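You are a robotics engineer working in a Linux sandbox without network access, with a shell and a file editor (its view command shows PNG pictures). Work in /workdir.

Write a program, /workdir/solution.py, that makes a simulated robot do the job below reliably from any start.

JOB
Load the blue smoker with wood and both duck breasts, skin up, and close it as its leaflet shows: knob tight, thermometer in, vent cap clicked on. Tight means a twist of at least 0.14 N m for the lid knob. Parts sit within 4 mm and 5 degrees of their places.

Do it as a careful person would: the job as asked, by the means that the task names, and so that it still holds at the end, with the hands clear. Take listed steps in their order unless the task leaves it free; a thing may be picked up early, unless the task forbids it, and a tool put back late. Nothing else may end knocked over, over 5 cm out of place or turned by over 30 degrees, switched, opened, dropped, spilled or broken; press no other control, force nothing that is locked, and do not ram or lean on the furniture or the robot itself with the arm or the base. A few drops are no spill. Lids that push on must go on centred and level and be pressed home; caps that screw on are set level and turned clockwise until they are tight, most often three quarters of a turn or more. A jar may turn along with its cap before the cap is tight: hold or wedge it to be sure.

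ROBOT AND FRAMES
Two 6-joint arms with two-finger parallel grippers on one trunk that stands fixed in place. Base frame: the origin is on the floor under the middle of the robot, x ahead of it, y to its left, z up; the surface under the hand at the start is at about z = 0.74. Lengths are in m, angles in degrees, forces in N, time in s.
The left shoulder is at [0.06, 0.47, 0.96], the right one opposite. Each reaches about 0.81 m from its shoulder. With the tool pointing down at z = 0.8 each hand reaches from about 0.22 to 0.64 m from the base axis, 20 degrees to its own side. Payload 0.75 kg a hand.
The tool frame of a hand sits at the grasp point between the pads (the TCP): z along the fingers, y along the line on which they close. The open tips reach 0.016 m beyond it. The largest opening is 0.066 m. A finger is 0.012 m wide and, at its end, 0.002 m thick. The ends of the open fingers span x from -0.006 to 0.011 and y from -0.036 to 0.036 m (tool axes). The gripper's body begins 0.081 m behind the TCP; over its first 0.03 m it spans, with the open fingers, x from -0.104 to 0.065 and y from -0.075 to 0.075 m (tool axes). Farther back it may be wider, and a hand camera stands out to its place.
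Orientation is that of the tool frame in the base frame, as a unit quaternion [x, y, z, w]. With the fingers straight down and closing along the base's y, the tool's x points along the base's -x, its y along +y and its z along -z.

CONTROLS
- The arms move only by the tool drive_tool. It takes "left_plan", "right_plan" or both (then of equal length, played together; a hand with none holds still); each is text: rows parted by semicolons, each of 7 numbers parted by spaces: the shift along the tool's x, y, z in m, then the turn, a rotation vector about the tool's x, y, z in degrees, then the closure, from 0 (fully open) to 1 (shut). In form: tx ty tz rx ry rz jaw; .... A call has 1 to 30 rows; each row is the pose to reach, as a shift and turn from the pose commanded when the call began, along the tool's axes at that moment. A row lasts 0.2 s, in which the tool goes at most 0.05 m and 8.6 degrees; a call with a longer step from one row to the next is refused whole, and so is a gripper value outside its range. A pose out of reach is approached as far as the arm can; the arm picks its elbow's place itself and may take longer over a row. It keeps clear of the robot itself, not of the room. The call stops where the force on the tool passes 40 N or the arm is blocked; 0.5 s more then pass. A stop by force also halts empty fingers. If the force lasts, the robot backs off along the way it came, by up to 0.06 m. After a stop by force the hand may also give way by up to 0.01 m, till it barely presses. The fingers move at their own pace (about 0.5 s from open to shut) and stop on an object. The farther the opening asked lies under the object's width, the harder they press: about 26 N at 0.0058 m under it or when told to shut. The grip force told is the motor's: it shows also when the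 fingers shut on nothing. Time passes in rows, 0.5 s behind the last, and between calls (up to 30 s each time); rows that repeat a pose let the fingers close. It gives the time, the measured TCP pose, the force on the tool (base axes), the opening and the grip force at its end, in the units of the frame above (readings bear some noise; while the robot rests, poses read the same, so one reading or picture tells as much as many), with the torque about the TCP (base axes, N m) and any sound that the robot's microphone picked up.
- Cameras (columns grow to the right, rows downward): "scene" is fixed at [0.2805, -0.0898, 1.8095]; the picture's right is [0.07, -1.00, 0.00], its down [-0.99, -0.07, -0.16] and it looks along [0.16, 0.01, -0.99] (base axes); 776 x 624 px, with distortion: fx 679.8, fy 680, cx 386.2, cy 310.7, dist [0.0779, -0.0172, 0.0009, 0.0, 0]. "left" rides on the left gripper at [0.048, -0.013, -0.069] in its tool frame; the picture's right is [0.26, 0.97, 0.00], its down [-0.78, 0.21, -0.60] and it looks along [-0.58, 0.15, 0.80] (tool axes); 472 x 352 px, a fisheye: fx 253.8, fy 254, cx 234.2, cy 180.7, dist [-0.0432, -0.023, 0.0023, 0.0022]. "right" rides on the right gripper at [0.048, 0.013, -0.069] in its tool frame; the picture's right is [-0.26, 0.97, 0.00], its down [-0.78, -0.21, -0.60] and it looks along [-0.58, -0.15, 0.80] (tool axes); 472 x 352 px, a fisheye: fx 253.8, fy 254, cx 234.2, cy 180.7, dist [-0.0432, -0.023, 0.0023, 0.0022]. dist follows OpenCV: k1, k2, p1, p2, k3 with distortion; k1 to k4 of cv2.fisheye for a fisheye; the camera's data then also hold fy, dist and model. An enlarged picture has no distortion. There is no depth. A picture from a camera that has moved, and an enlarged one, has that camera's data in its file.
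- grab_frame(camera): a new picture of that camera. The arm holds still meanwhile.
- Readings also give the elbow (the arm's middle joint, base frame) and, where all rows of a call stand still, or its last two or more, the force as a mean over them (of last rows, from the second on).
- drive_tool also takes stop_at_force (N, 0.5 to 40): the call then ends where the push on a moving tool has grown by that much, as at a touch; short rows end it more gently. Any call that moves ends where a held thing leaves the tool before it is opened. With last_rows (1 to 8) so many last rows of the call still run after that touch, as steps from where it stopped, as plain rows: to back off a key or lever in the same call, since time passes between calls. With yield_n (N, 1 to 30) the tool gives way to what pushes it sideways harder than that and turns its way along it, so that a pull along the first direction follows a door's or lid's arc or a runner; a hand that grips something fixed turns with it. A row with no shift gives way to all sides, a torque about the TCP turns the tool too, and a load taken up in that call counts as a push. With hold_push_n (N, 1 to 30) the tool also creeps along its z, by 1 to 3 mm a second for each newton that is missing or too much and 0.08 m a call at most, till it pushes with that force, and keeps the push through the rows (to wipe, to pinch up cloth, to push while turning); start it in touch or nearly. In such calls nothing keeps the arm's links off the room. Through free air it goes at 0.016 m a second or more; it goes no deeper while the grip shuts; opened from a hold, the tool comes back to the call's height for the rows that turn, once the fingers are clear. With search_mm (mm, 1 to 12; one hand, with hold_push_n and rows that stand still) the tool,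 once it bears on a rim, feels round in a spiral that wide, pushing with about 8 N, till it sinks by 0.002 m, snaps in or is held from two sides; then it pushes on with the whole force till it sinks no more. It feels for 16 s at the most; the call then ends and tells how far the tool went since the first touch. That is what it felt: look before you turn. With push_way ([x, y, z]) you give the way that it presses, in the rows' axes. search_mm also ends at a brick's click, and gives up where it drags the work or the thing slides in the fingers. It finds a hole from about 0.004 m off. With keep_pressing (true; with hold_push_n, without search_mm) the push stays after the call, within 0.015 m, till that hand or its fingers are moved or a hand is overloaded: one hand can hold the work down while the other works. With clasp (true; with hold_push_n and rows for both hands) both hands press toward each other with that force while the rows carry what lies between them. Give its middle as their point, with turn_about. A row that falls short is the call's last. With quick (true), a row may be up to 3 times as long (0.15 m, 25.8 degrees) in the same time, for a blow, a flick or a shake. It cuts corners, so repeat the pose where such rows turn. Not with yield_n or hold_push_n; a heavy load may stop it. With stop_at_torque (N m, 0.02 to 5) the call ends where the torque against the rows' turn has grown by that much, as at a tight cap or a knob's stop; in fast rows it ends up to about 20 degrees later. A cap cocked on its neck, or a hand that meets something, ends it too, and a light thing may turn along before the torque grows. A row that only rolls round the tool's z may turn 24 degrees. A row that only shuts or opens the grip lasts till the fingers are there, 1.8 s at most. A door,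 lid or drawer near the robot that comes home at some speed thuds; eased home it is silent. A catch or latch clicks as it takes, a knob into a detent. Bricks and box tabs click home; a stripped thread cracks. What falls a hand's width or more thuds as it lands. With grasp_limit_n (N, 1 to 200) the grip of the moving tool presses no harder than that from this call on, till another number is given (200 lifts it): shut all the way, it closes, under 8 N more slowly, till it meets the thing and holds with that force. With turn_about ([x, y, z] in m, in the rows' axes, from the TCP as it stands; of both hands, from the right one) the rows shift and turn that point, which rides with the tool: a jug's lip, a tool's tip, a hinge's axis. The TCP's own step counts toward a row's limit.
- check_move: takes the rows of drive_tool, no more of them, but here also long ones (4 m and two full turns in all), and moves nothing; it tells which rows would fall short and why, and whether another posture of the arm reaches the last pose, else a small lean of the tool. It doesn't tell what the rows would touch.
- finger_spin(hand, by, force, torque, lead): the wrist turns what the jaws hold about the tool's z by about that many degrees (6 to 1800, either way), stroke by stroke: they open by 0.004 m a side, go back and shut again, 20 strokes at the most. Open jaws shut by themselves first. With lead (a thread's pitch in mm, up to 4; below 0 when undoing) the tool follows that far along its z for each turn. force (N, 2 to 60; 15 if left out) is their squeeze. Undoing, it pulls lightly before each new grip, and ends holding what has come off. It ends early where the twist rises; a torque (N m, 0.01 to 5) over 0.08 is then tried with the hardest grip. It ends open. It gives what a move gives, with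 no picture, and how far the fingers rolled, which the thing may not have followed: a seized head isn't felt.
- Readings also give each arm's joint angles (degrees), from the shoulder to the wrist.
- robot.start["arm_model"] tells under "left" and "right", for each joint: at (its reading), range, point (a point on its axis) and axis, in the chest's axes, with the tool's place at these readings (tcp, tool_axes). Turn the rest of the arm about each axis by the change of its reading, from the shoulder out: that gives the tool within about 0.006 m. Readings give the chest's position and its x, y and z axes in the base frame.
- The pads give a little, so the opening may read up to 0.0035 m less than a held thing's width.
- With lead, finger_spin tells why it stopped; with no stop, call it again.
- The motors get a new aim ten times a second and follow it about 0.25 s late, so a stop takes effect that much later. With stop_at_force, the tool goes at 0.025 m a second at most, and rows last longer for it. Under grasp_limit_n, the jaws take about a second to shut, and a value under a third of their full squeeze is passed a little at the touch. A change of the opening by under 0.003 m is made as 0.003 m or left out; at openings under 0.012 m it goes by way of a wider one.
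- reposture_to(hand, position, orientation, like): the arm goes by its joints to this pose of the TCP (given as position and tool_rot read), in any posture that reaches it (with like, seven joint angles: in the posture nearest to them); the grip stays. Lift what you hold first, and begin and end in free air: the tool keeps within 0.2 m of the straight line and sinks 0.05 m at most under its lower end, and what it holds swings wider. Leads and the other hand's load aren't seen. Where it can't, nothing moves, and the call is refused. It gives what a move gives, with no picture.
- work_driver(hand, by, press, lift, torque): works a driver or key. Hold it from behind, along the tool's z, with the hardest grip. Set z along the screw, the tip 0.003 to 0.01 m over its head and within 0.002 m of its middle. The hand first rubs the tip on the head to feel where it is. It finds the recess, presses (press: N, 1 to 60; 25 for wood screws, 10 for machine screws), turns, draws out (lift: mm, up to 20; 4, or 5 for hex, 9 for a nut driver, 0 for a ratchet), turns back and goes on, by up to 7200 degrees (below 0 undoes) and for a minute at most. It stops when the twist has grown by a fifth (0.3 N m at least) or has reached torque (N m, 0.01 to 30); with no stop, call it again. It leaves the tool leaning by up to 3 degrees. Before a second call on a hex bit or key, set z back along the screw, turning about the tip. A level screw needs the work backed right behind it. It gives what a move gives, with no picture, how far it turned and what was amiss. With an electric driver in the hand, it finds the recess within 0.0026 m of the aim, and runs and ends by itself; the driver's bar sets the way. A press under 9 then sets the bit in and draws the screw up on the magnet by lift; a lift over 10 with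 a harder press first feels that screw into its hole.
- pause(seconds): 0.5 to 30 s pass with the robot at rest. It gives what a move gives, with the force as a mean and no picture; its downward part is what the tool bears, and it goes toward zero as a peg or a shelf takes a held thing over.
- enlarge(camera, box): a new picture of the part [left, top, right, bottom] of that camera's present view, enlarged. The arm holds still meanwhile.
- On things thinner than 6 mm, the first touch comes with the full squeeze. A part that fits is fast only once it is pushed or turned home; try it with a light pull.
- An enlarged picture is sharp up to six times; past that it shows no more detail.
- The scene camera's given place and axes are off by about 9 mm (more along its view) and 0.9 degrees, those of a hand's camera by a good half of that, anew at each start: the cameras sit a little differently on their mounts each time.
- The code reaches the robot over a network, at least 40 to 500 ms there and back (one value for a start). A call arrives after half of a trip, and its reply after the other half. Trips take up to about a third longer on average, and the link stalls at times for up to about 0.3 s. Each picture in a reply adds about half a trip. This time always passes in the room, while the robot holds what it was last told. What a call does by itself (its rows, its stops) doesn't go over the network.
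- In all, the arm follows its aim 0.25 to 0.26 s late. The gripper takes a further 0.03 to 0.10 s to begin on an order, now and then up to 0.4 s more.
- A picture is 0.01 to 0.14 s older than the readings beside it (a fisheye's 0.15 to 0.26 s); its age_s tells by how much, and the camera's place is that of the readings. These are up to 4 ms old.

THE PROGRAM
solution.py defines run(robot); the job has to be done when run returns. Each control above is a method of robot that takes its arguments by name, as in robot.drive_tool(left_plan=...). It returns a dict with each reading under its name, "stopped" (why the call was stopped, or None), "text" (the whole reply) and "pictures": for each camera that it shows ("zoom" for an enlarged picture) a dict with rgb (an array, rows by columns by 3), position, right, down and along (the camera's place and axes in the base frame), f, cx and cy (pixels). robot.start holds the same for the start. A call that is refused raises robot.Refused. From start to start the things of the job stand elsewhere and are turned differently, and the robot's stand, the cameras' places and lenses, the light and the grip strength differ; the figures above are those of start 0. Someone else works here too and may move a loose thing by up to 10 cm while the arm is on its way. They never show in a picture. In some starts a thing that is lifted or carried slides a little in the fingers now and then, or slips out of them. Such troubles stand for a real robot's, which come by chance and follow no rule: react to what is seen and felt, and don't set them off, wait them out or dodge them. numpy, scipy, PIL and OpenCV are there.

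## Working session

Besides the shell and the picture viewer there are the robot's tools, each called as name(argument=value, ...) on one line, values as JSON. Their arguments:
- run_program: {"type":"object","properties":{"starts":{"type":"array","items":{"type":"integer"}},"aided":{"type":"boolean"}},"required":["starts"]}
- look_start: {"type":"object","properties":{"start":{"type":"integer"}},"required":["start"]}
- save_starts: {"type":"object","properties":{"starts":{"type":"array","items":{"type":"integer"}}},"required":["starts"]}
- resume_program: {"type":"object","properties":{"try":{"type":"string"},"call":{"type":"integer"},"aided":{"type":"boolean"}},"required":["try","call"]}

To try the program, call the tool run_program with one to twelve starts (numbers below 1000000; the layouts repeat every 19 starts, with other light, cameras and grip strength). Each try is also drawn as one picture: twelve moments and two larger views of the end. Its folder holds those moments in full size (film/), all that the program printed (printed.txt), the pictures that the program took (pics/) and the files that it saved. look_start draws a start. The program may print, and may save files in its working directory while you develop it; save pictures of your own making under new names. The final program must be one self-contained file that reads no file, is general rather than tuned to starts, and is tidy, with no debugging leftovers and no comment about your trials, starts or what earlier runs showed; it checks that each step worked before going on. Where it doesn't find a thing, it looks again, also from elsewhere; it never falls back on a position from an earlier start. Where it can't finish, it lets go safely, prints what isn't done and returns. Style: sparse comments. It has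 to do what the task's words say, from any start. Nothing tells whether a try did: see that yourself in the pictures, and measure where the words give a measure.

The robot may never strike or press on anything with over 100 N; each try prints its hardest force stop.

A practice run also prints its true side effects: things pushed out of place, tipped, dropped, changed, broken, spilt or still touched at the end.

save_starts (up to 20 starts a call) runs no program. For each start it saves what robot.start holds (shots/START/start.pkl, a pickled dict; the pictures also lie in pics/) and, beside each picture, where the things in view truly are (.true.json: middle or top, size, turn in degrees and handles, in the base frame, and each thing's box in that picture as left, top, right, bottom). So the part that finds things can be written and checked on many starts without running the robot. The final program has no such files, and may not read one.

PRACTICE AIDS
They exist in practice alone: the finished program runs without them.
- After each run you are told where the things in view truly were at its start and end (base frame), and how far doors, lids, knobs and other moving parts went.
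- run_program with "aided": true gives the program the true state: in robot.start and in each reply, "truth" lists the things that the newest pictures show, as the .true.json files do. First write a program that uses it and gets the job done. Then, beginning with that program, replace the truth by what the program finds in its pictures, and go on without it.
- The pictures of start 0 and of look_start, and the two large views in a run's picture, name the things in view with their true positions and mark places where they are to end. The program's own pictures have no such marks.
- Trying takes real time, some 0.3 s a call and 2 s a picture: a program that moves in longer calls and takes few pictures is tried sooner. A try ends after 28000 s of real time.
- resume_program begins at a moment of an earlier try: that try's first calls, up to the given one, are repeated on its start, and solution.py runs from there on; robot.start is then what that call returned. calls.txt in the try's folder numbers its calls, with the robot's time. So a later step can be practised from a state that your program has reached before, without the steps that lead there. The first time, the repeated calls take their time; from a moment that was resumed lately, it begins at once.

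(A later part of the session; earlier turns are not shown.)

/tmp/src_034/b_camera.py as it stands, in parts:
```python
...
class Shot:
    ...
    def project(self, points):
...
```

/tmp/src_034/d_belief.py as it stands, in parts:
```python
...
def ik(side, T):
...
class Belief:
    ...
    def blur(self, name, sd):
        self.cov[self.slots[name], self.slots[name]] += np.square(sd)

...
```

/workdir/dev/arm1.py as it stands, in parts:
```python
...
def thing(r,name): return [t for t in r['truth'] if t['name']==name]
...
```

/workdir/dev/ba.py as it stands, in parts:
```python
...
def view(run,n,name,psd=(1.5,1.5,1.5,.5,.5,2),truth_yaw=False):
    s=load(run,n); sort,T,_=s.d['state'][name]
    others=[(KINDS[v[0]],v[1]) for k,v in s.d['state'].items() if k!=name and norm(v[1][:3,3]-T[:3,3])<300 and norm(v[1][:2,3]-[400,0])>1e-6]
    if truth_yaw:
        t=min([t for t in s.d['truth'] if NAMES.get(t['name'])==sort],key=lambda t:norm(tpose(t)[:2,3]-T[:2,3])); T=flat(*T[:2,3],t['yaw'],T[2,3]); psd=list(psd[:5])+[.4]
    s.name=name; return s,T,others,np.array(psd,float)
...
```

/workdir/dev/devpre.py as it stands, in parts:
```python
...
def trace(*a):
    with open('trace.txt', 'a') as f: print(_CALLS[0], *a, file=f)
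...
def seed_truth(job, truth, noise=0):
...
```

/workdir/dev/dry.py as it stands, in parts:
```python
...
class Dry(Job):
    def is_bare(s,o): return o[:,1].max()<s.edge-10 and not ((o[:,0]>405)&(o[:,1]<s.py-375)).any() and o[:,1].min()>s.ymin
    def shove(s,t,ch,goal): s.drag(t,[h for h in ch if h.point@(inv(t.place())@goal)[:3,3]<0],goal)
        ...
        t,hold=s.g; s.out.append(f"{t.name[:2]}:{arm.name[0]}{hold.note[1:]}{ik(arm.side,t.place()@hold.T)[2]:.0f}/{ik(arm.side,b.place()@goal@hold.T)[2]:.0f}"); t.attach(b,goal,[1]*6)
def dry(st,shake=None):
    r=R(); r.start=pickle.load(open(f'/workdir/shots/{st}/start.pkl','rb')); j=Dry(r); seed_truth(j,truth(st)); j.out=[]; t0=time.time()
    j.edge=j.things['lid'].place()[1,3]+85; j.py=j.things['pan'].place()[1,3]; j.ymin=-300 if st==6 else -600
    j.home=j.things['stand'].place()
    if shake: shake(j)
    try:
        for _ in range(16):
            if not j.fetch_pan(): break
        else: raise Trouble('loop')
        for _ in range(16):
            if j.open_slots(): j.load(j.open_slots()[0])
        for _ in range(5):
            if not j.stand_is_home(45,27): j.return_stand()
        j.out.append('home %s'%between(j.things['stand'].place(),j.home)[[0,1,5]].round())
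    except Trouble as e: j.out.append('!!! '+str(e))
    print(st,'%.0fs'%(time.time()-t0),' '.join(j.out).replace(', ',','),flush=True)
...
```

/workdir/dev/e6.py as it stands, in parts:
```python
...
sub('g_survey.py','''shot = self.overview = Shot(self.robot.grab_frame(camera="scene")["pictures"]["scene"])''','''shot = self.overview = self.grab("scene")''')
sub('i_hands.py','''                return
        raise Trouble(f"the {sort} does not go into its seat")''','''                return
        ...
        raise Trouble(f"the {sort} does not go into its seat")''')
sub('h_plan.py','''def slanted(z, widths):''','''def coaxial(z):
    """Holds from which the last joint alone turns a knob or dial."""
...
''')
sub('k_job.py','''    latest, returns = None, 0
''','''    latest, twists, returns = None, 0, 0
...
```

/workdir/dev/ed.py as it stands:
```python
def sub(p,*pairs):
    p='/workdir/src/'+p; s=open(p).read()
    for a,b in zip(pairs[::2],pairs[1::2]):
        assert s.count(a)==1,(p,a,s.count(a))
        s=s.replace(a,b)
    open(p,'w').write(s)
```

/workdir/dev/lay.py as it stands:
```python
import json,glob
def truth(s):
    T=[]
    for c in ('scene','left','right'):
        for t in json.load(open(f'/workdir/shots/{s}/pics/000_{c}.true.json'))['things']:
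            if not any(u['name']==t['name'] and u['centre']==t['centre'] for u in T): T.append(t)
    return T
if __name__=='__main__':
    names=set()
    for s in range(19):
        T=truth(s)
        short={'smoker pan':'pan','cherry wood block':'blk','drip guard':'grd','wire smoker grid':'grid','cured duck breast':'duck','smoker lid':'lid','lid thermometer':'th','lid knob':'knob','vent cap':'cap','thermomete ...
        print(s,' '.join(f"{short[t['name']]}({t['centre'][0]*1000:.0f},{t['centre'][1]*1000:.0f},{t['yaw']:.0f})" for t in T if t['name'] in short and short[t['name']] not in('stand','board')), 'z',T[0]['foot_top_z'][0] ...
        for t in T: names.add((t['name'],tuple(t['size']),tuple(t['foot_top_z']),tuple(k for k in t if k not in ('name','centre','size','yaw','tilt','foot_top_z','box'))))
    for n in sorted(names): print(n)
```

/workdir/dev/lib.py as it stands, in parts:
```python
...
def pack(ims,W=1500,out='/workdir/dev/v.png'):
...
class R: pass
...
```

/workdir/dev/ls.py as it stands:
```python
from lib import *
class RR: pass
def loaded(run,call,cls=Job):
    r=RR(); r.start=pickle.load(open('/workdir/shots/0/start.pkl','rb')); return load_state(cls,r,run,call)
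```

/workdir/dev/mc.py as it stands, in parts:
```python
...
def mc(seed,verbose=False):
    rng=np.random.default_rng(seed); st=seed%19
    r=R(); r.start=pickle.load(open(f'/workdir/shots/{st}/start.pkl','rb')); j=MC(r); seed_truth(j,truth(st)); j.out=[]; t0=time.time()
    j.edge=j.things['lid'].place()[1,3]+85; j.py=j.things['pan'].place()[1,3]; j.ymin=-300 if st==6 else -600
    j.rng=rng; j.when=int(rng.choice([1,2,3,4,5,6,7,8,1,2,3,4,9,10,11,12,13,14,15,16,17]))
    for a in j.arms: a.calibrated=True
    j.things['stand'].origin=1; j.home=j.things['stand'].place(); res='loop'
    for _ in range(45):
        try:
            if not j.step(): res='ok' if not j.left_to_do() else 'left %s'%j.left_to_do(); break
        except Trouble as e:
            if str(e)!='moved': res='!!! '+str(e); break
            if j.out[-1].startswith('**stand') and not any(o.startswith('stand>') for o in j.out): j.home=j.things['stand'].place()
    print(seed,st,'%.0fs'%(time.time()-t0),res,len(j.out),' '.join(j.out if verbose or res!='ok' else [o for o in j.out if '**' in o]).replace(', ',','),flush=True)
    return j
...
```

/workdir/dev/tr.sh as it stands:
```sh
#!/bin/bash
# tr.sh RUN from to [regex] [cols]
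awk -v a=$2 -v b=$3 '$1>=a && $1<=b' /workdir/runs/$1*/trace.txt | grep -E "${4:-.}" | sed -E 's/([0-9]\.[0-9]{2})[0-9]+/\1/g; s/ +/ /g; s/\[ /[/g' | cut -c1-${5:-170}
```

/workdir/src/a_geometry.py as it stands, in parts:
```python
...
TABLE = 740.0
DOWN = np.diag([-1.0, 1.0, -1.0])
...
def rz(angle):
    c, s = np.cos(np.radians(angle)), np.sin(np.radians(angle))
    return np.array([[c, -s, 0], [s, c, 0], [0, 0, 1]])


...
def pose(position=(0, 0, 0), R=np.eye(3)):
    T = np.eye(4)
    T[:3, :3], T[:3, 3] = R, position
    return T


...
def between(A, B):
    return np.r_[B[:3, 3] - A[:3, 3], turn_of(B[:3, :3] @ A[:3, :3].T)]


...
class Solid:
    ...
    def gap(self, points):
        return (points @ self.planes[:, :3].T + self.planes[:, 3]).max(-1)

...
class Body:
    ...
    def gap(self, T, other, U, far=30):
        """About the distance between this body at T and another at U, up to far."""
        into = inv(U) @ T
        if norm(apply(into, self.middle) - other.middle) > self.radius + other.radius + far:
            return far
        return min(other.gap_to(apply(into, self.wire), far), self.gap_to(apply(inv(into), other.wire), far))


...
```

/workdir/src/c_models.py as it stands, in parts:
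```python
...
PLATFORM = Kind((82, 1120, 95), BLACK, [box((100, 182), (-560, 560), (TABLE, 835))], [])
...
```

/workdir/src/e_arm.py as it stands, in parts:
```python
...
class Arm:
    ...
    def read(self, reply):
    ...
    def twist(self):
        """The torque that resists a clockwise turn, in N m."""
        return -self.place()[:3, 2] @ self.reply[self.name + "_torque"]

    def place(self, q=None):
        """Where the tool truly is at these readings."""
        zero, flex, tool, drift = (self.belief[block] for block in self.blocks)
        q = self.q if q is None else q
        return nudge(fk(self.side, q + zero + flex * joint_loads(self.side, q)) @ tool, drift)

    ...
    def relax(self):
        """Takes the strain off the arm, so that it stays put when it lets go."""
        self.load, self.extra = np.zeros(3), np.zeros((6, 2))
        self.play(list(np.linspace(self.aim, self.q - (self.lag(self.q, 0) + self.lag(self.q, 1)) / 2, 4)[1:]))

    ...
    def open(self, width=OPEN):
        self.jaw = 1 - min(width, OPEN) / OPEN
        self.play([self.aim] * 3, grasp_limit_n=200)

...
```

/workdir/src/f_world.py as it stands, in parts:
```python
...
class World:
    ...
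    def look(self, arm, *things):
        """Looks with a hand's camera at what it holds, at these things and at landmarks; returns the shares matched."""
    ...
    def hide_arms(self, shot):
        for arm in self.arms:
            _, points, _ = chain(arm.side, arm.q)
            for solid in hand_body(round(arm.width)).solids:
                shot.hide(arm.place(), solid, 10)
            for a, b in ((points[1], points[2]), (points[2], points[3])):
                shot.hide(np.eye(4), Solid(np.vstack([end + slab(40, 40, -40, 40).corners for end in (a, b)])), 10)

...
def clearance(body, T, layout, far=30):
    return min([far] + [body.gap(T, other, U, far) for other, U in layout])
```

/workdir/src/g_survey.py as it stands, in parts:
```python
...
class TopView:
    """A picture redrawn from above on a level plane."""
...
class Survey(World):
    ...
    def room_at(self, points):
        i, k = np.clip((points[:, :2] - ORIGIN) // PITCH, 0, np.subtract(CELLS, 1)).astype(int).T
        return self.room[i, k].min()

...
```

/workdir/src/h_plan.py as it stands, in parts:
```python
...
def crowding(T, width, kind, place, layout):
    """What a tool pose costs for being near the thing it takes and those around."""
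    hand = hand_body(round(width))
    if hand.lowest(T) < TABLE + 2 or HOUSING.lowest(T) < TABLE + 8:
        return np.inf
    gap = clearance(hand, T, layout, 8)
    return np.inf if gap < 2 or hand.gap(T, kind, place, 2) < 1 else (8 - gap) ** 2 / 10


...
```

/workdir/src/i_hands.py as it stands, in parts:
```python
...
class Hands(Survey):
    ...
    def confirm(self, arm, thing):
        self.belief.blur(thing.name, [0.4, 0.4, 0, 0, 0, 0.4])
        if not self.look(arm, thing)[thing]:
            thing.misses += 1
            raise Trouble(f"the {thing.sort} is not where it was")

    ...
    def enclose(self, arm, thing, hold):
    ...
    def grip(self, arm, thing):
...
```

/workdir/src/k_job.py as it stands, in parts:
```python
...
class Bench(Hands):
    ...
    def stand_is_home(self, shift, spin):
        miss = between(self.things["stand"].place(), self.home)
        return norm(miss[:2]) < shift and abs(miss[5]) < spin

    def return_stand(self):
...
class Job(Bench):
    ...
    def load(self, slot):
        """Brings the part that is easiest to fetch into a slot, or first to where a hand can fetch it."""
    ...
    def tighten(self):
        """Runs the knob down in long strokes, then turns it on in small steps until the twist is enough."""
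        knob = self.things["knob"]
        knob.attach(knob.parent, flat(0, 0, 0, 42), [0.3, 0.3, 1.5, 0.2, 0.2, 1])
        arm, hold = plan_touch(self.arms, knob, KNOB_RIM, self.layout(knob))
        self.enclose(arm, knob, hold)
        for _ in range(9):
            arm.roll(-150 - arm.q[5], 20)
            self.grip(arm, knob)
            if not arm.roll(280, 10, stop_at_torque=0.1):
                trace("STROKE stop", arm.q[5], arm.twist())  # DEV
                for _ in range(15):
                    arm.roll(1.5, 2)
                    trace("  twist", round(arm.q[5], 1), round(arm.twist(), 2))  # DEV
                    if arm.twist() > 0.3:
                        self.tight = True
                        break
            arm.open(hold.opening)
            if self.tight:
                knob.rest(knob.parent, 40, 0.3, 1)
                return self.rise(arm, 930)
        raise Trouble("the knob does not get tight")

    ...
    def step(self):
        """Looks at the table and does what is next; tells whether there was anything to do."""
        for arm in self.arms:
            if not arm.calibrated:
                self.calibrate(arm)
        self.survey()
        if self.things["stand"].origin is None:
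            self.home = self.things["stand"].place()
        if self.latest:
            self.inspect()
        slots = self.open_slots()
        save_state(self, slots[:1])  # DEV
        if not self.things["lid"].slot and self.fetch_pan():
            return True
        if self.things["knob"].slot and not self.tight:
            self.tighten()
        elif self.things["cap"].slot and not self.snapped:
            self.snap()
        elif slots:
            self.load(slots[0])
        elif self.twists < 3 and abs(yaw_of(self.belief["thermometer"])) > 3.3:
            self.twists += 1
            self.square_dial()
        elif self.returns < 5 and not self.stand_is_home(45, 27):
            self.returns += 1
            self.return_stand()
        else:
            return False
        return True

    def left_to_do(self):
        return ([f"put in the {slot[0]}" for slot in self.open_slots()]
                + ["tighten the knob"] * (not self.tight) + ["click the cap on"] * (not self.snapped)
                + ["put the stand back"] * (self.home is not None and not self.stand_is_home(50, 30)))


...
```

View /workdir/dev/v.png

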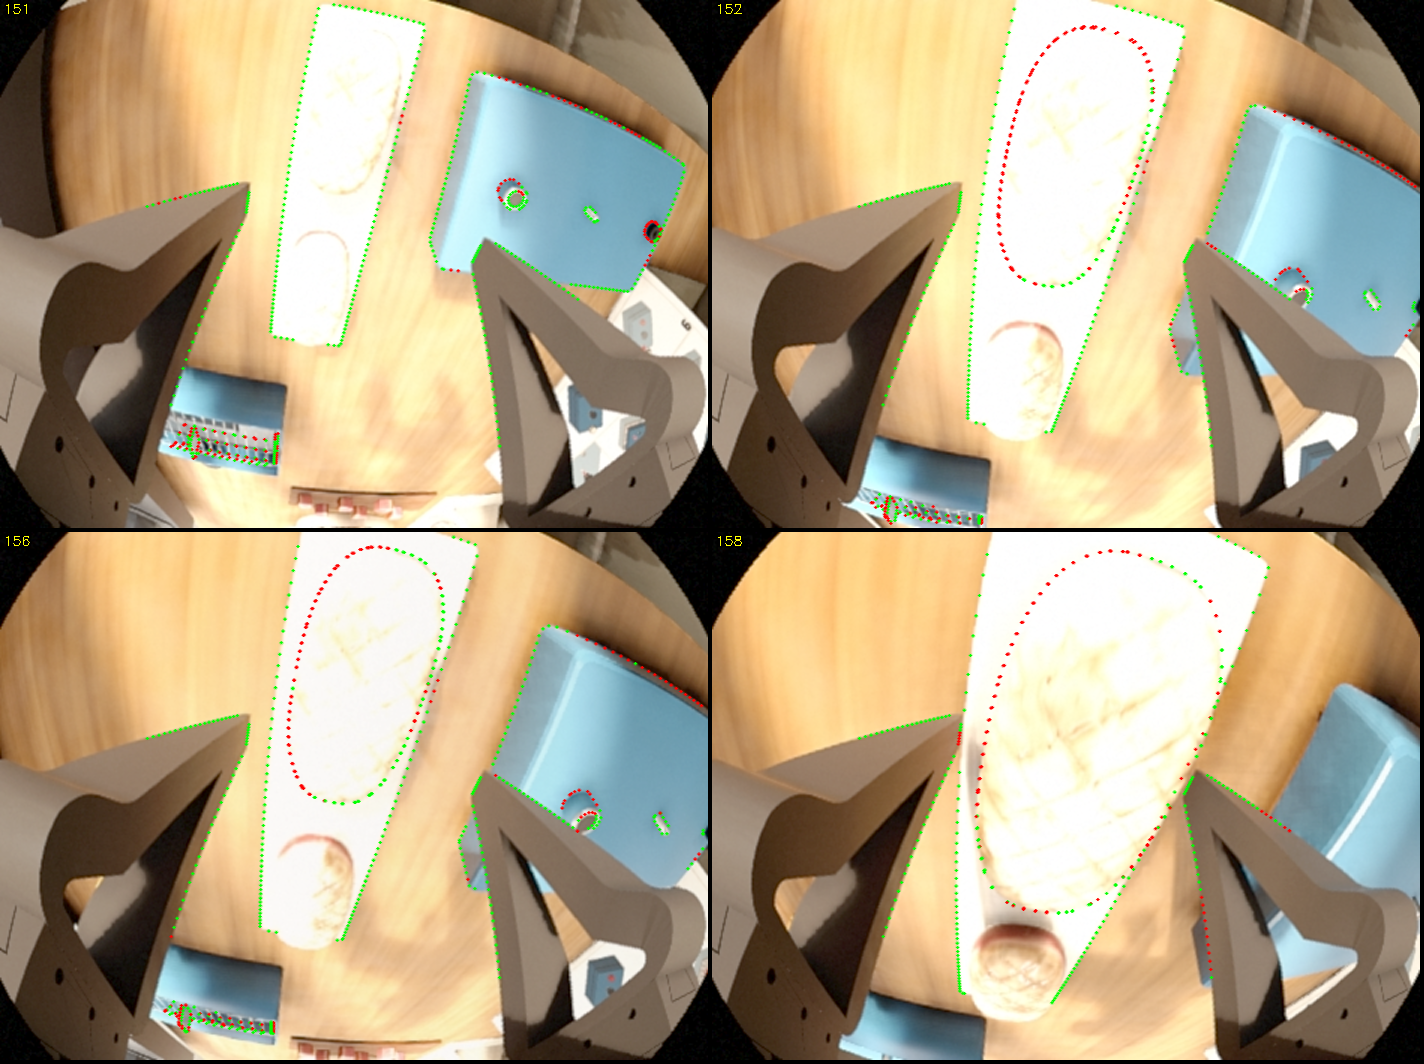

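```bash
cd /workdir/dev; cat ed.py; cat > e8.py <<'EOF'
from ed import sub
sub('k_job.py','''        self.enclose(arm, knob, hold)
        for _ in range(9):''','''        self.enclose(arm, knob, hold)
        arm.relax()
        for _ in range(9):''','''                trace("STROKE stop", arm.q[5], arm.twist())  # DEV
''','''                trace("STROKE stop", arm.q[5], arm.twist())  # DEV
                self.grip(arm, knob)
''','''        if self.things["stand"].origin is None:
            self.home = self.things["stand"].place()
''','''        if self.home is None and self.things["stand"].origin:
            self.home = self.things["stand"].origin[1]
''','''        miss = between(self.things["stand"].place(), self.home)
        return norm(miss[:2]) < shift and abs(miss[5]) < spin
''','''        if self.home is None:
            return True
        miss = between(self.things["stand"].place(), self.home)
        return norm(miss[:2]) < shift and abs(miss[5]) < spin
''','stand_is_home(45, 27)','stand_is_home(43, 27)','(self.home is not None and not self.stand_is_home(50, 30))','(not self.stand_is_home(50, 30))')
sub('h_plan.py','''    gap = clearance(hand, T, layout, 8)
''','''    gap = min(clearance(hand, T, layout, 8), hand.gap(T, PLATFORM, np.eye(4)) - 6)  # the arm shuns its own base
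''')
sub('i_hands.py','''        self.belief.blur(thing.name, [0.4, 0.4, 0, 0, 0, 0.4])
        if not self.look(arm, thing)[thing]:
''','''        """Checks a thing from close by; if glare hides it time and again, the scene camera's word has to do."""
        self.belief.blur(thing.name, [0.4, 0.4, 0, 0, 0, 0.4])
        if not self.look(arm, thing)[thing] and thing.misses < 2:
''')
EOF
python3 e8.py; (python3 dry.py 0 1 2 3 4 5 6 7 8 9 > o1.txt &  python3 dry.py 10 11 12 13 14 15 16 17 18 > o2.txt; wait); sleep 20; cat o1.txt o2.txt | sed -E 's/ (bl|gu|gr|du|li|kn|ca|th):[^ ]+//g' | cut -c1-420
```

```text
def sub(p,*pairs):
    p='/workdir/src/'+p; s=open(p).read()
    for a,b in zip(pairs[::2],pairs[1::2]):
        assert s.count(a)==1,(p,a,s.count(a))
        s=s.replace(a,b)
    open(p,'w').write(s)
0 10s stand>r(0,0,8)(305,-275,-90)c0 block 1>r(-93,0,8)(305,10,-79)c0 guard>r(-90,20,10)(335,-500,0)c1 drag pan r(90,35,8)(582,-124) drag pan r(180,5,7)(345,-124) drag pan r(0,0,7)(298,-124) stand>r(180,20,8)(474,-138,-90)c1 drag stand r(-90,5,0)(426,-138) home [-36.   0.  20.]
1 16s stand>r(0,0,8)(380,-500,-90)c0 block 1>r(177,10,4.5)(410,-170,79)c2 drag guard r(90,30,10)(472,-86) guard>r(90,5,10)(305,-365,-90)c1 drag pan l(92,45,8)(589,-31) drag pan r(90,35,8)(588,-50) drag pan r(180,20,7)(346,-50) drag pan r(0,10,7)(298,-50) stand>r(180,10,8)(472,-78,-90)c1 drag stand r(-89,18,0)(428,-78) home [-28.   0.   5.]
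2 14s stand>r(0,0,8)(365,-185,-90)c0 block 1>l(177,5,8)(335,115,99)c0 guard>r(90,30,10)(320,-485,180)c3 drag pan l(92,45,8)(587,-27) drag pan r(180,25,7)(346,-27) drag pan r(0,15,7)(298,-27) stand>r(0,10,8)(484,-84,-82)c0 drag stand r(91,21,0)(432,-84) home [-16.   0.  22.]
3 12s stand>r(180,0,8)(305,-200,-90)c0 block 2>l(-3,15,8)(320,100,-69)c1 guard>r(-91,20,10)(305,-470,90)c4 drag pan l(92,45,8)(572,-31) drag pan r(180,20,7)(344,-31) drag pan r(0,15,7)(298,-31) stand>r(0,5,8)(472,-89,-90)c0 home [-36.   0. -17.]
4 29s stand>r(0,0,8)(425,-200,-90)c0 block 1>l(87,0,8)(335,85,-20)c0 block 2>r(177,15,8)(380,-500,-132)c2 block 3>r(-3,30,8)(365,-425,55)c4 guard>r(90,0,10)(305,-260,0)c0 drag pan l(92,45,8)(597,-23) drag pan r(90,40,8)(593,-52) drag pan r(180,20,7)(347,-52) drag pan r(0,10,7)(298,-52) stand>r(180,15,8)(472,-71,-90)c1 home [-40.   0.   5.]
5 19s stand>r(0,20,8)(395,-155,-90)c1 block 3>l(-3,10,8)(260,130,-24)c0 drag guard r(89,45,10)(482,-48) guard>r(-90,15,10)(305,-365,180)c1 drag pan l(91,40,8)(582,0) drag pan l(-1,25,7)(345,0) drag pan l(0,25,7)(298,0) stand>r(0,20,8)(477,7,-90)c6 drag stand l(87,25,0)(451,7) home [-26.   0.  13.]
6 8s stand>l(180,5,8)(275,175,-90)c1 block 1>r(-3,0,8)(425,-125,80)c0 block 2>l(-93,0,8)(290,280,125)c0 drag guard l(91,45,10)(478,16) !!! there is no room for the guard
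7 18s stand>r(0,5,8)(380,-395,-90)c0 knob>r(60,0,8)(290,-155,-139)c0 block 1>r(-3,25,8)(305,100,112)c2 guard>r(89,30,10)(305,-260,-90)c8 drag pan l(92,45,8)(580,-35) drag pan r(180,20,7)(345,-35) drag pan r(0,15,7)(298,-35) stand>r(180,20,8)(474,-39,-90)c4 drag stand r(-89,21,0)(426,-39) home [0. 0. 0.]
8 14s stand>r(0,0,8)(425,-275,-90)c0 block 1>r(177,0,8)(320,10,2)c0 block 2>r(177,0,8)(275,-260,157)c0 block 3>r(87,10,8)(260,10,43)c1 guard>r(-90,15,10)(305,-440,90)c1 drag pan r(89,30,8)(575,-122) drag pan r(180,0,7)(344,-122) drag pan r(0,0,7)(298,-122) stand>r(180,0,8)(471,-176,-90)c0 home [-24.   0.  -7.]
9 17s stand>l(0,5,8)(425,130,-90)c1 knob>r(-135,0,8)(245,-140,-60)c0 block 1>r(-3,0,8)(425,-140,140)c0 block 2>l(87,10,8)(260,130,137)c0 drag guard r(89,45,10)(452,-1) guard>r(-91,20,10)(335,-320,0)c2 drag pan l(92,31,8)(568,1) drag pan l(0,25,7)(343,1) drag pan l(0,25,7)(298,1) stand>l(180,10,8)(472,64,-90)c0 home [-40.   0.   4.]
10 18s stand>l(0,0,8)(260,160,-90)c0 block 1>r(-3,20,8)(410,-125,74)c2 drag guard l(91,45,10)(469,24) guard>l(90,35,10)(275,-185,180)c5 drag pan l(89,40,8)(589,17) drag pan l(1,30,7)(347,17) drag pan l(0,20,7)(298,17) stand>l(0,10,8)(472,49,-90)c3 drag stand l(-91,18,0)(428,49) home [-44.   0. -14.]
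11 21s stand>r(0,5,8)(260,-215,-90)c0 block 2>r(-3,0,8)(395,-185,-4)c0 guard>r(90,30,10)(335,-500,180)c3 drag pan l(92,45,8)(582,-33) drag pan r(90,35,8)(579,-52) drag pan r(180,20,7)(345,-52) drag pan r(0,10,7)(298,-52) stand>r(0,10,4.5)(479,-32,-90)c5 drag stand r(92,22,0)(449,-32) home [-22.   0.  -2.]
12 13s stand>l(180,15,8)(290,220,-90)c1 block 1>r(-3,0,8)(335,-140,169)c0 drag guard l(91,45,10)(474,16) guard>r(89,30,10)(335,-440,180)c4 drag pan l(90,40,8)(580,0) drag pan l(-1,25,7)(345,0) drag pan l(0,25,7)(298,0) stand>l(180,20,8)(472,22,-90)c2 home [-16.   0.  -3.]
13 13s stand>l(0,0,8)(275,145,-90)c0 knob>r(45,0,8)(260,-140,-124)c0 drag guard l(91,45,10)(459,12) guard>r(-91,20,10)(335,-395,180)c3 drag pan l(90,40,8)(580,0) drag pan r(-179,25,7)(345,0) drag pan l(0,25,7)(298,0) stand>l(180,10,8)(479,58,-82)c1 drag stand l(-91,18,0)(427,58) home [-12.   0.  22.]
14 14s stand>l(0,0,8)(260,190,-90)c0 knob>r(0,0,8)(275,-140,84)c0 block 2>r(87,10,8)(425,-125,-65)c0 drag guard l(91,45,10)(455,6) guard>r(-91,20,10)(335,-410,180)c3 drag pan l(91,35,8)(578,3) drag pan l(1,30,7)(345,3) drag pan l(0,25,7)(298,3) stand>l(180,10,8)(475,62,-83)c2 drag stand l(-91,18,0)(427,62) home [-28.   0.  22.]
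15 15s stand>r(180,5,8)(425,-245,-90)c0 knob>r(-165,0,8)(245,-200,-32)c0 block 2>r(-93,5,8)(230,-305,-89)c0 guard>r(90,35,10)(335,-470,180)c5 drag pan l(92,45,8)(585,-30) drag pan r(90,35,8)(580,-62) drag pan r(0,15,7)(345,-62) drag pan r(0,5,7)(298,-62) stand>r(180,15,8)(473,-82,-90)c1 home [-12.   0. -17.]
16 23s stand>l(180,10,8)(275,175,-90)c0 knob>r(15,0,8)(260,-110,68)c0 block 1>r(-3,0,8)(410,-110,129)c0 block 2>r(-3,0,8)(335,-320,4)c0 drag guard l(91,45,10)(470,13) guard>r(89,25,10)(305,-215,-90)c4 drag pan l(91,35,8)(582,18) drag pan l(0,25,7)(345,18) drag pan l(0,20,7)(298,18) block 3>r(-3,0,8)(335,-110,99)c0 stand>l(0,25,8)(472,22,-90)c5 drag stand l(88,22,0)(443,22) home [-27.   0.  -8.]
17 16s stand>r(180,5,8)(260,-245,-90)c0 block 1>r(177,0,8)(275,25,10)c0 block 3>r(-3,0,8)(425,-215,41)c0 guard>r(90,35,10)(335,-485,180)c4 drag pan l(92,45,8)(595,-12) drag pan r(89,40,8)(581,-101) drag pan r(180,10,7)(345,-101) drag pan r(0,0,7)(298,-101) stand>r(0,0,4.5)(476,-64,-90)c5 home [-40.   0.  -9.]
18 7s stand>r(180,0,8)(260,10,-90)c0 guard>r(-90,20,10)(305,-410,0)c1 drag pan r(90,35,8)(582,-144) drag pan r(180,0,7)(345,-144) drag pan r(0,0,7)(298,-144) stand>r(180,0,4.5)(488,-162,-104)c1 drag stand r(-90,5,0)(436,-162) home [-44.   0. -22.]
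```

```bash
cd /workdir/dev; cat t23.py; python3 - <<'EOF'
from lib import *
ims=[]
for st in (6,25):
    s=pickle.load(open(f'/workdir/shots/{st}/start.pkl','rb')); ims.append(s['pictures']['scene']['rgb'][:,:740].copy())
pack(ims)
EOF
ls ../runs | grep -E "start(6|25|44|101|120)$"; ./tr.sh 040_start120 0 330 GRASP; ./tr.sh 036_start101 0 330 GRASP
```

```text
from ls import *
import time
def show_plan(p,t):
    if not p: print('no plan'); return
    c,arm,h,g=p; T=t.place()@h.T; G=g@h.T
    print('cost %.1f'%c,arm.name,'lean %.0f -> %.0f'%(tilt_of(T@pose(R=DOWN)),tilt_of(G@pose(R=DOWN))),'goal',g[:3,3],'tilt %.0f'%tilt_of(g),ik(arm.side,T).round(),ik(arm.side,G).round())
def last(run): return int(sorted(glob.glob(f'/workdir/runs/{run}/state*'))[-1][-7:-4])
if __name__=='__main__':
    j=loaded('037_start111',last('037_start111')); t0=time.time(); j.set_aside=lambda t,p:(print(t.name),show_plan(p,t)); j.fetch_pan(); print(time.time()-t0)
    j=loaded('037_start108',last('037_start108')); d=j.things['duck 1']
    for x,y,yaw in [(310,151,-85),(330,250,-60),(460,200,-100),(470,0,0),(300,-200,30),(240,300,-90)]:
        d.attach(None,d.kind.lying(rz(yaw)@ry(180),x,y,TABLE),[1]*6); t0=time.time(); show_plan(j.plan_aside(d,[]),d); print(x,y,'%.1fs'%(time.time()-t0))
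    j=loaded('037_start110',last('037_start110')); d=j.things['thermometer']
    for x,y,z,tilt in [(344,-248,740,180),(344,-248,740,90),(300,-15,835,180),(450,100,740,180)]:
        d.attach(None,d.kind.lying(rz(20)@ry(tilt),x,y,z),[1]*6); t0=time.time(); show_plan(j.plan_aside(d,[]),d); print(x,y,'%.1fs'%(time.time()-t0))
    j.grasp=lambda a,t,h: setattr(j,'g',(a,h)); j.put=lambda a,b,g: show_plan((0,a,j.g[1],b.place()@g),d)
    j.set_aside=lambda t,p:(print('aside',t.name),show_plan(p,t))
    for yaw in range(0,360,60):
      for tilt in (90,68):
        d.slot=None; d.attach(None,d.kind.lying(rz(yaw)@ry(tilt),344,-248,740),[1]*6); t0=time.time(); j.load(SLOTS[-1]); print(yaw,tilt,'%.1fs'%(time.time()-t0))
008_start6
010_start6
011_start6
033_start25
036_start101
040_start120
26 GRASP stand left (180, 5, 8) [419.4 30.5 740. ]
59 GRASP knob right (0, 0, 8) [346.3 -224.4 740. ]
89 GRASP block 1 right (87, 0, 8) [375.9 -52.4 739.9]
119 GRASP block 3 left (87, 5, 8) [431. 108.8 739.9]
150 GRASP guard left (91, 45, 10) [608.8 20. 740.1]
172 GRASP guard right (89, 35, 10) [479.1 21.1 739.8]
203 GRASP pan left (91, 30, 8) [588. 186.9 740.3]
223 GRASP pan left (-1, 20, 7) [560.6 12.3 740. ]
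246 GRASP pan left (180, 15, 7) [338.7 16.1 739.9]
265 GRASP block 3 left (87, 5, 8) [275.1 279.5 740. ]
304 GRASP block 1 right (87, 0, 8) [424.4 -109.1 739.8]
22 GRASP stand left (180, 10, 8) [408.9 7. 740. ]
57 GRASP block 1 right (87, 0, 8) [366. -60.7 739.9]
92 GRASP block 3 left (87, 0, 8) [426.1 102.6 739.9]
112 GRASP guard left (91, 45, 10) [602.5 14.1 740.1]
135 GRASP guard right (89, 25, 10) [472.5 13.7 739.7]
169 GRASP pan left (91, 30, 8) [583.3 181.6 740.1]
192 GRASP pan left (-1, 20, 7) [561. 6.6 740. ]
216 GRASP pan left (180, 15, 7) [337.1 13.5 739.9]
235 GRASP block 1 right (87, 5, 8) [275.5 -138.4 739.7]
279 GRASP block 2 right (-3, 0, 8) [363.2 -139.9 739.9]
323 GRASP block 3 left (-93, 25, 8) [367.1 127. 739.9]
```

View /workdir/dev/v.png

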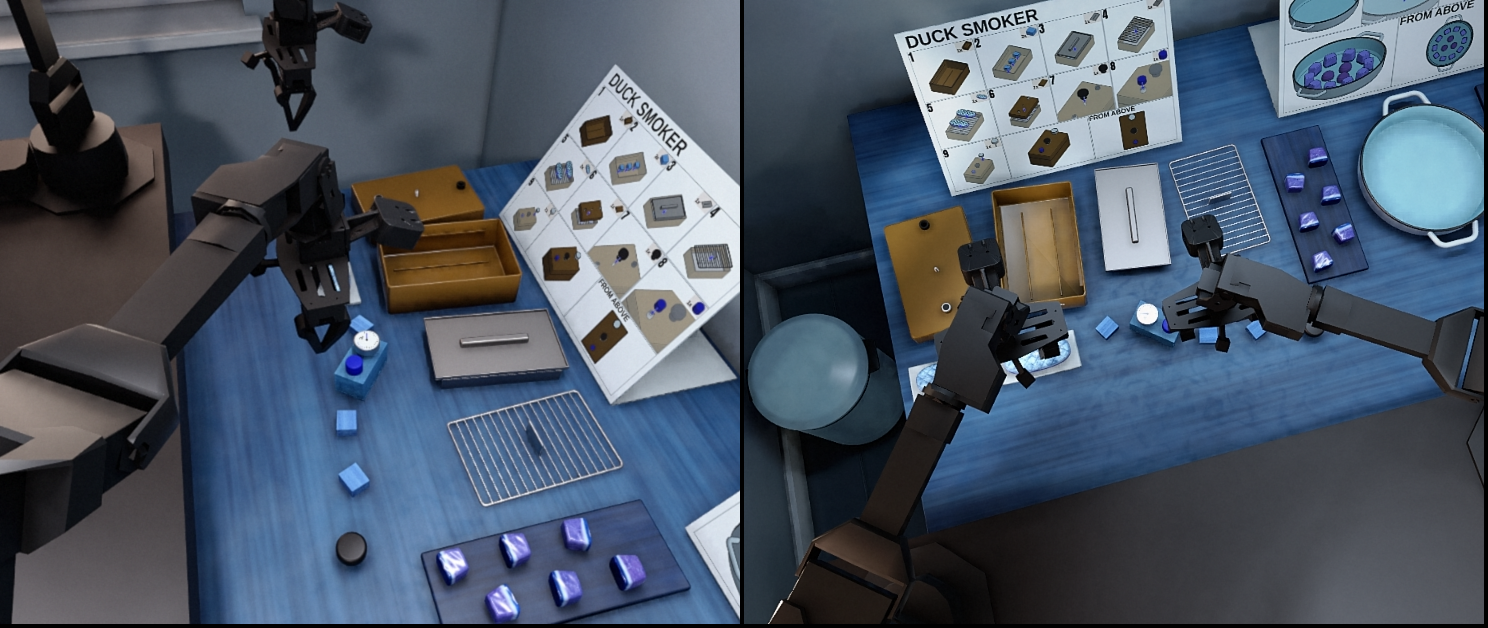

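```bash
cd /workdir/dev; cat > e8.py <<'EOF'
from ed import sub
sub('h_plan.py','''    gap = min(clearance(hand, T, layout, 8), hand.gap(T, PLATFORM, np.eye(4)) - 6)  # the arm shuns its own base
    return np.inf if gap < 2 or hand.gap(T, kind, place, 2) < 1 else (8 - gap) ** 2 / 10
''','''    gap = clearance(hand, T, layout, 8)
    if gap < 2 or hand.gap(T, kind, place, 2) < 1:
        return np.inf
    return (8 - gap) ** 2 / 10 + (14 - hand.gap(T, PLATFORM, np.eye(4), 14)) ** 2 / 25  # the arm shuns its own base
''')
s=open('dry.py').read()
s=s.replace(" and o[:,1].min()>s.ymin"," and s.room_at(o)>40")
s=s.replace("j.ymin=-300 if st==6 else -600","view(j)")
s=s.replace("def dry(st,","""def view(j):
    for a in j.arms: a.q=ik(a.side,pose([20, a.side * 200, 1030], rz(-a.side * 90) @ DOWN))
    j.hide_arms(j.overview); j.room=np.where(TopView(j.overview,TABLE).free,100,20)
def dry(st,""")
s=s.replace("stand_is_home(45,27)","stand_is_home(43,27)")
open('dry.py','w').write(s)
s=open('mc.py').read()
s=s.replace("j.ymin=-300 if st==6 else -600","view(j)").replace("st=seed%19","st=seed%57")
open('mc.py','w').write(s)
EOF
python3 e8.py; (python3 dry.py $(seq 0 28) > o1.txt 2>&1 &  python3 dry.py $(seq 29 58) > o2.txt 2>&1; wait); cat o1.txt o2.txt | sed -E 's/ (bl|gu|gr|du|li|kn|ca|th):[^ ]+//g' | awk '{g=""; for(i=1;i<=NF;i++) if($i ~ /^guard>/) g=$i; if($0 ~ /!!!|Error/) print; else printf "%s %s %s | ", $1,$2,g}' | cut -c1-4000
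```

```text
0 9s guard>r(-90,20,10)(335,-500,0)c1 | 1 13s guard>r(90,30,10)(305,-365,-90)c8 | 2 14s guard>r(90,30,10)(320,-485,180)c3 | 3 13s guard>r(-91,20,10)(305,-470,90)c4 | 4 28s guard>r(90,0,10)(305,-260,0)c0 | 5 15s guard>r(-90,15,10)(305,-215,0)c1 | 6 14s guard>r(89,30,10)(305,-155,-90)c7 | 7 14s guard>r(89,35,10)(380,-185,-90)c5 | 8 14s guard>r(-90,15,10)(305,-440,90)c1 | 9 15s guard>r(-91,20,10)(335,-320,0)c2 | 10 22s stand>l(0,0,8)(260,160,-90)c0 block 1>r(-3,20,8)(410,-125,74)c2 drag guard l(91,45,10)(469,24) guard>l(90,35,10)(275,-185,180)c5 drag pan l(89,40,8)(589,17) drag pan l(1,30,7)(347,17) drag pan l(0,20,7)(298,17) stand>l(0,10,8)(472,49,-90)c2 drag stand l(-91,18,0)(428,49) !!! no hand can bring the stand back
11 20s guard>r(90,30,10)(335,-500,180)c3 | 12 12s guard>r(89,30,10)(335,-440,180)c4 | 13 12s guard>r(-91,20,10)(335,-395,180)c3 | 14 15s guard>r(-91,20,10)(335,-410,180)c3 | 15 15s guard>r(90,35,10)(335,-470,180)c5 | 16 19s guard>r(89,25,10)(335,-470,180)c4 | 17 6s stand>r(180,5,8)(260,55,-90)c0 knob>r(0,0,8)(380,-395,130)c0 block 1>r(-3,5,8)(305,-380,10)c0 !!! there is no room for the block
18 18s stand>r(180,0,8)(260,10,-90)c0 guard>r(-90,20,10)(305,-410,0)c1 drag pan r(90,35,8)(582,-144) drag pan r(180,0,7)(345,-144) drag pan r(0,0,7)(298,-144) stand>r(180,0,8)(488,-162,-104)c1 drag stand r(-90,5,0)(436,-162) !!! no hand can bring the stand back
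19 7s guard>r(-90,20,10)(335,-500,0)c1 | 20 11s guard>r(90,30,10)(305,-365,-90)c8 | 21 12s guard>r(90,30,10)(320,-485,180)c3 | 22 11s guard>r(-91,20,10)(305,-320,90)c4 | 23 16s guard>r(90,0,10)(335,-230,-90)c0 | 24 15s guard>r(-90,15,10)(305,-365,180)c1 | 25 12s guard>r(89,30,10)(335,-380,180)c7 | 26 13s guard>r(90,35,10)(305,-260,-90)c6 | 27 12s guard>r(-90,15,10)(305,-440,90)c1 | 28 13s guard>r(-91,20,10)(335,-320,0)c2 | 29 20s stand>l(0,0,8)(260,160,-90)c0 knob>r(75,0,8)(380,-320,-172)c0 block 1>l(87,15,8)(350,145,74)c2 drag guard l(91,45,10)(469,24) guard>r(89,30,10)(335,-170,180)c6 drag pan l(89,40,8)(589,17) drag pan l(1,30,7)(347,17) drag pan l(0,20,7)(298,17) stand>l(180,15,8)(472,48,-90)c2 drag stand l(-91,18,0)(428,48) !!! no hand can bring the stand back
30 22s guard>r(90,30,10)(335,-500,180)c3 | 31 13s guard>r(89,30,10)(335,-440,180)c4 | 32 12s guard>r(-91,20,10)(335,-395,180)c3 | 33 14s guard>r(-91,20,10)(335,-410,180)c3 | 34 18s guard>r(90,35,10)(305,-320,-90)c8 | 35 17s guard>r(89,30,10)(305,-215,-90)c5 | 36 16s guard>r(90,35,10)(335,-485,180)c4 | 37 19s stand>r(180,0,8)(260,10,-90)c0 guard>r(-90,20,10)(305,-410,0)c1 drag pan r(90,35,8)(582,-144) drag pan r(180,0,7)(345,-144) drag pan r(0,0,7)(298,-144) stand>r(180,0,8)(488,-162,-104)c1 drag stand r(-90,5,0)(436,-162) !!! no hand can bring the stand back
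38 8s guard>r(-90,20,10)(335,-500,0)c1 | 39 11s stand>r(0,0,8)(380,-365,-90)c0 knob>r(0,0,8)(305,-350,142)c0 block 1>r(-3,15,4.5)(305,70,79)c2 block 2>r(-3,20,8)(245,100,134)c2 !!! there is no room for the block
40 19s guard>r(90,25,10)(305,-185,-90)c3 | 41 12s guard>r(-91,20,10)(305,-470,90)c4 | 42 27s guard>r(90,0,10)(305,-260,0)c0 | 43 17s guard>r(-90,15,10)(305,-365,180)c1 | 44 14s guard>r(89,30,10)(305,-155,-90)c7 | 45 13s guard>r(90,35,10)(305,-260,-90)c6 | 46 13s guard>r(-90,15,10)(305,-440,90)c1 | 47 14s guard>r(-91,20,10)(335,-320,0)c2 | 48 18s stand>l(0,0,8)(260,160,-90)c0 block 1>r(-3,20,8)(410,-125,74)c2 drag guard l(91,45,10)(469,24) guard>l(90,35,10)(275,-185,180)c5 drag pan l(89,40,8)(589,17) drag pan l(1,30,7)(347,17) drag pan l(0,20,7)(298,17) stand>l(0,10,8)(472,49,-90)c2 drag stand l(-91,18,0)(428,49) !!! no hand can bring the stand back
49 32s guard>r(90,30,10)(320,-215,-90)c3 | 50 11s guard>r(89,30,10)(335,-440,180)c4 | 51 10s guard>r(-91,20,10)(335,-395,180)c3 | 52 12s guard>r(-91,20,10)(335,-410,180)c3 | 53 12s guard>r(90,35,10)(335,-470,180)c5 | 54 15s guard>r(89,30,10)(305,-215,-90)c5 | 55 14s guard>r(90,35,10)(305,-260,-90)c5 | 56 17s stand>r(180,0,8)(260,10,-90)c0 guard>r(-90,20,10)(305,-410,0)c1 drag pan r(90,35,8)(582,-144) drag pan r(180,0,7)(345,-144) drag pan r(0,0,7)(298,-144) stand>r(180,0,8)(488,-162,-104)c1 drag stand r(-90,5,0)(436,-162) !!! no hand can bring the stand back
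57 8s guard>r(-90,20,10)(335,-500,0)c1 | 58 16s guard>r(90,35,10)(320,-200,-90)c4 | 
```

```bash
cd /workdir/dev; cat > t26.py <<'EOF'
from dry import *
ims=[]
for st in (17,39,6,1):
    r=R(); r.start=pickle.load(open(f'/workdir/shots/{st}/start.pkl','rb')); j=Dry(r); seed_truth(j,truth(st)); view(j)
    im=r.start['pictures']['scene']['rgb'][...,::-1].copy(); im[j.overview.free==0]//=3
    for x in (200,300,400):
        for y in range(-500,401,100):
            u=j.overview.project([x,y,740]).astype(int); cv2.circle(im,tuple(u),3,(0,255,0),-1); cv2.putText(im,f'{y}',tuple(u),0,.4,(0,255,255))
    ims.append(cv2.resize(im,None,fx=.9,fy=.9))
pack(ims)
EOF
python3 t26.py
```

```text
(no output)
```

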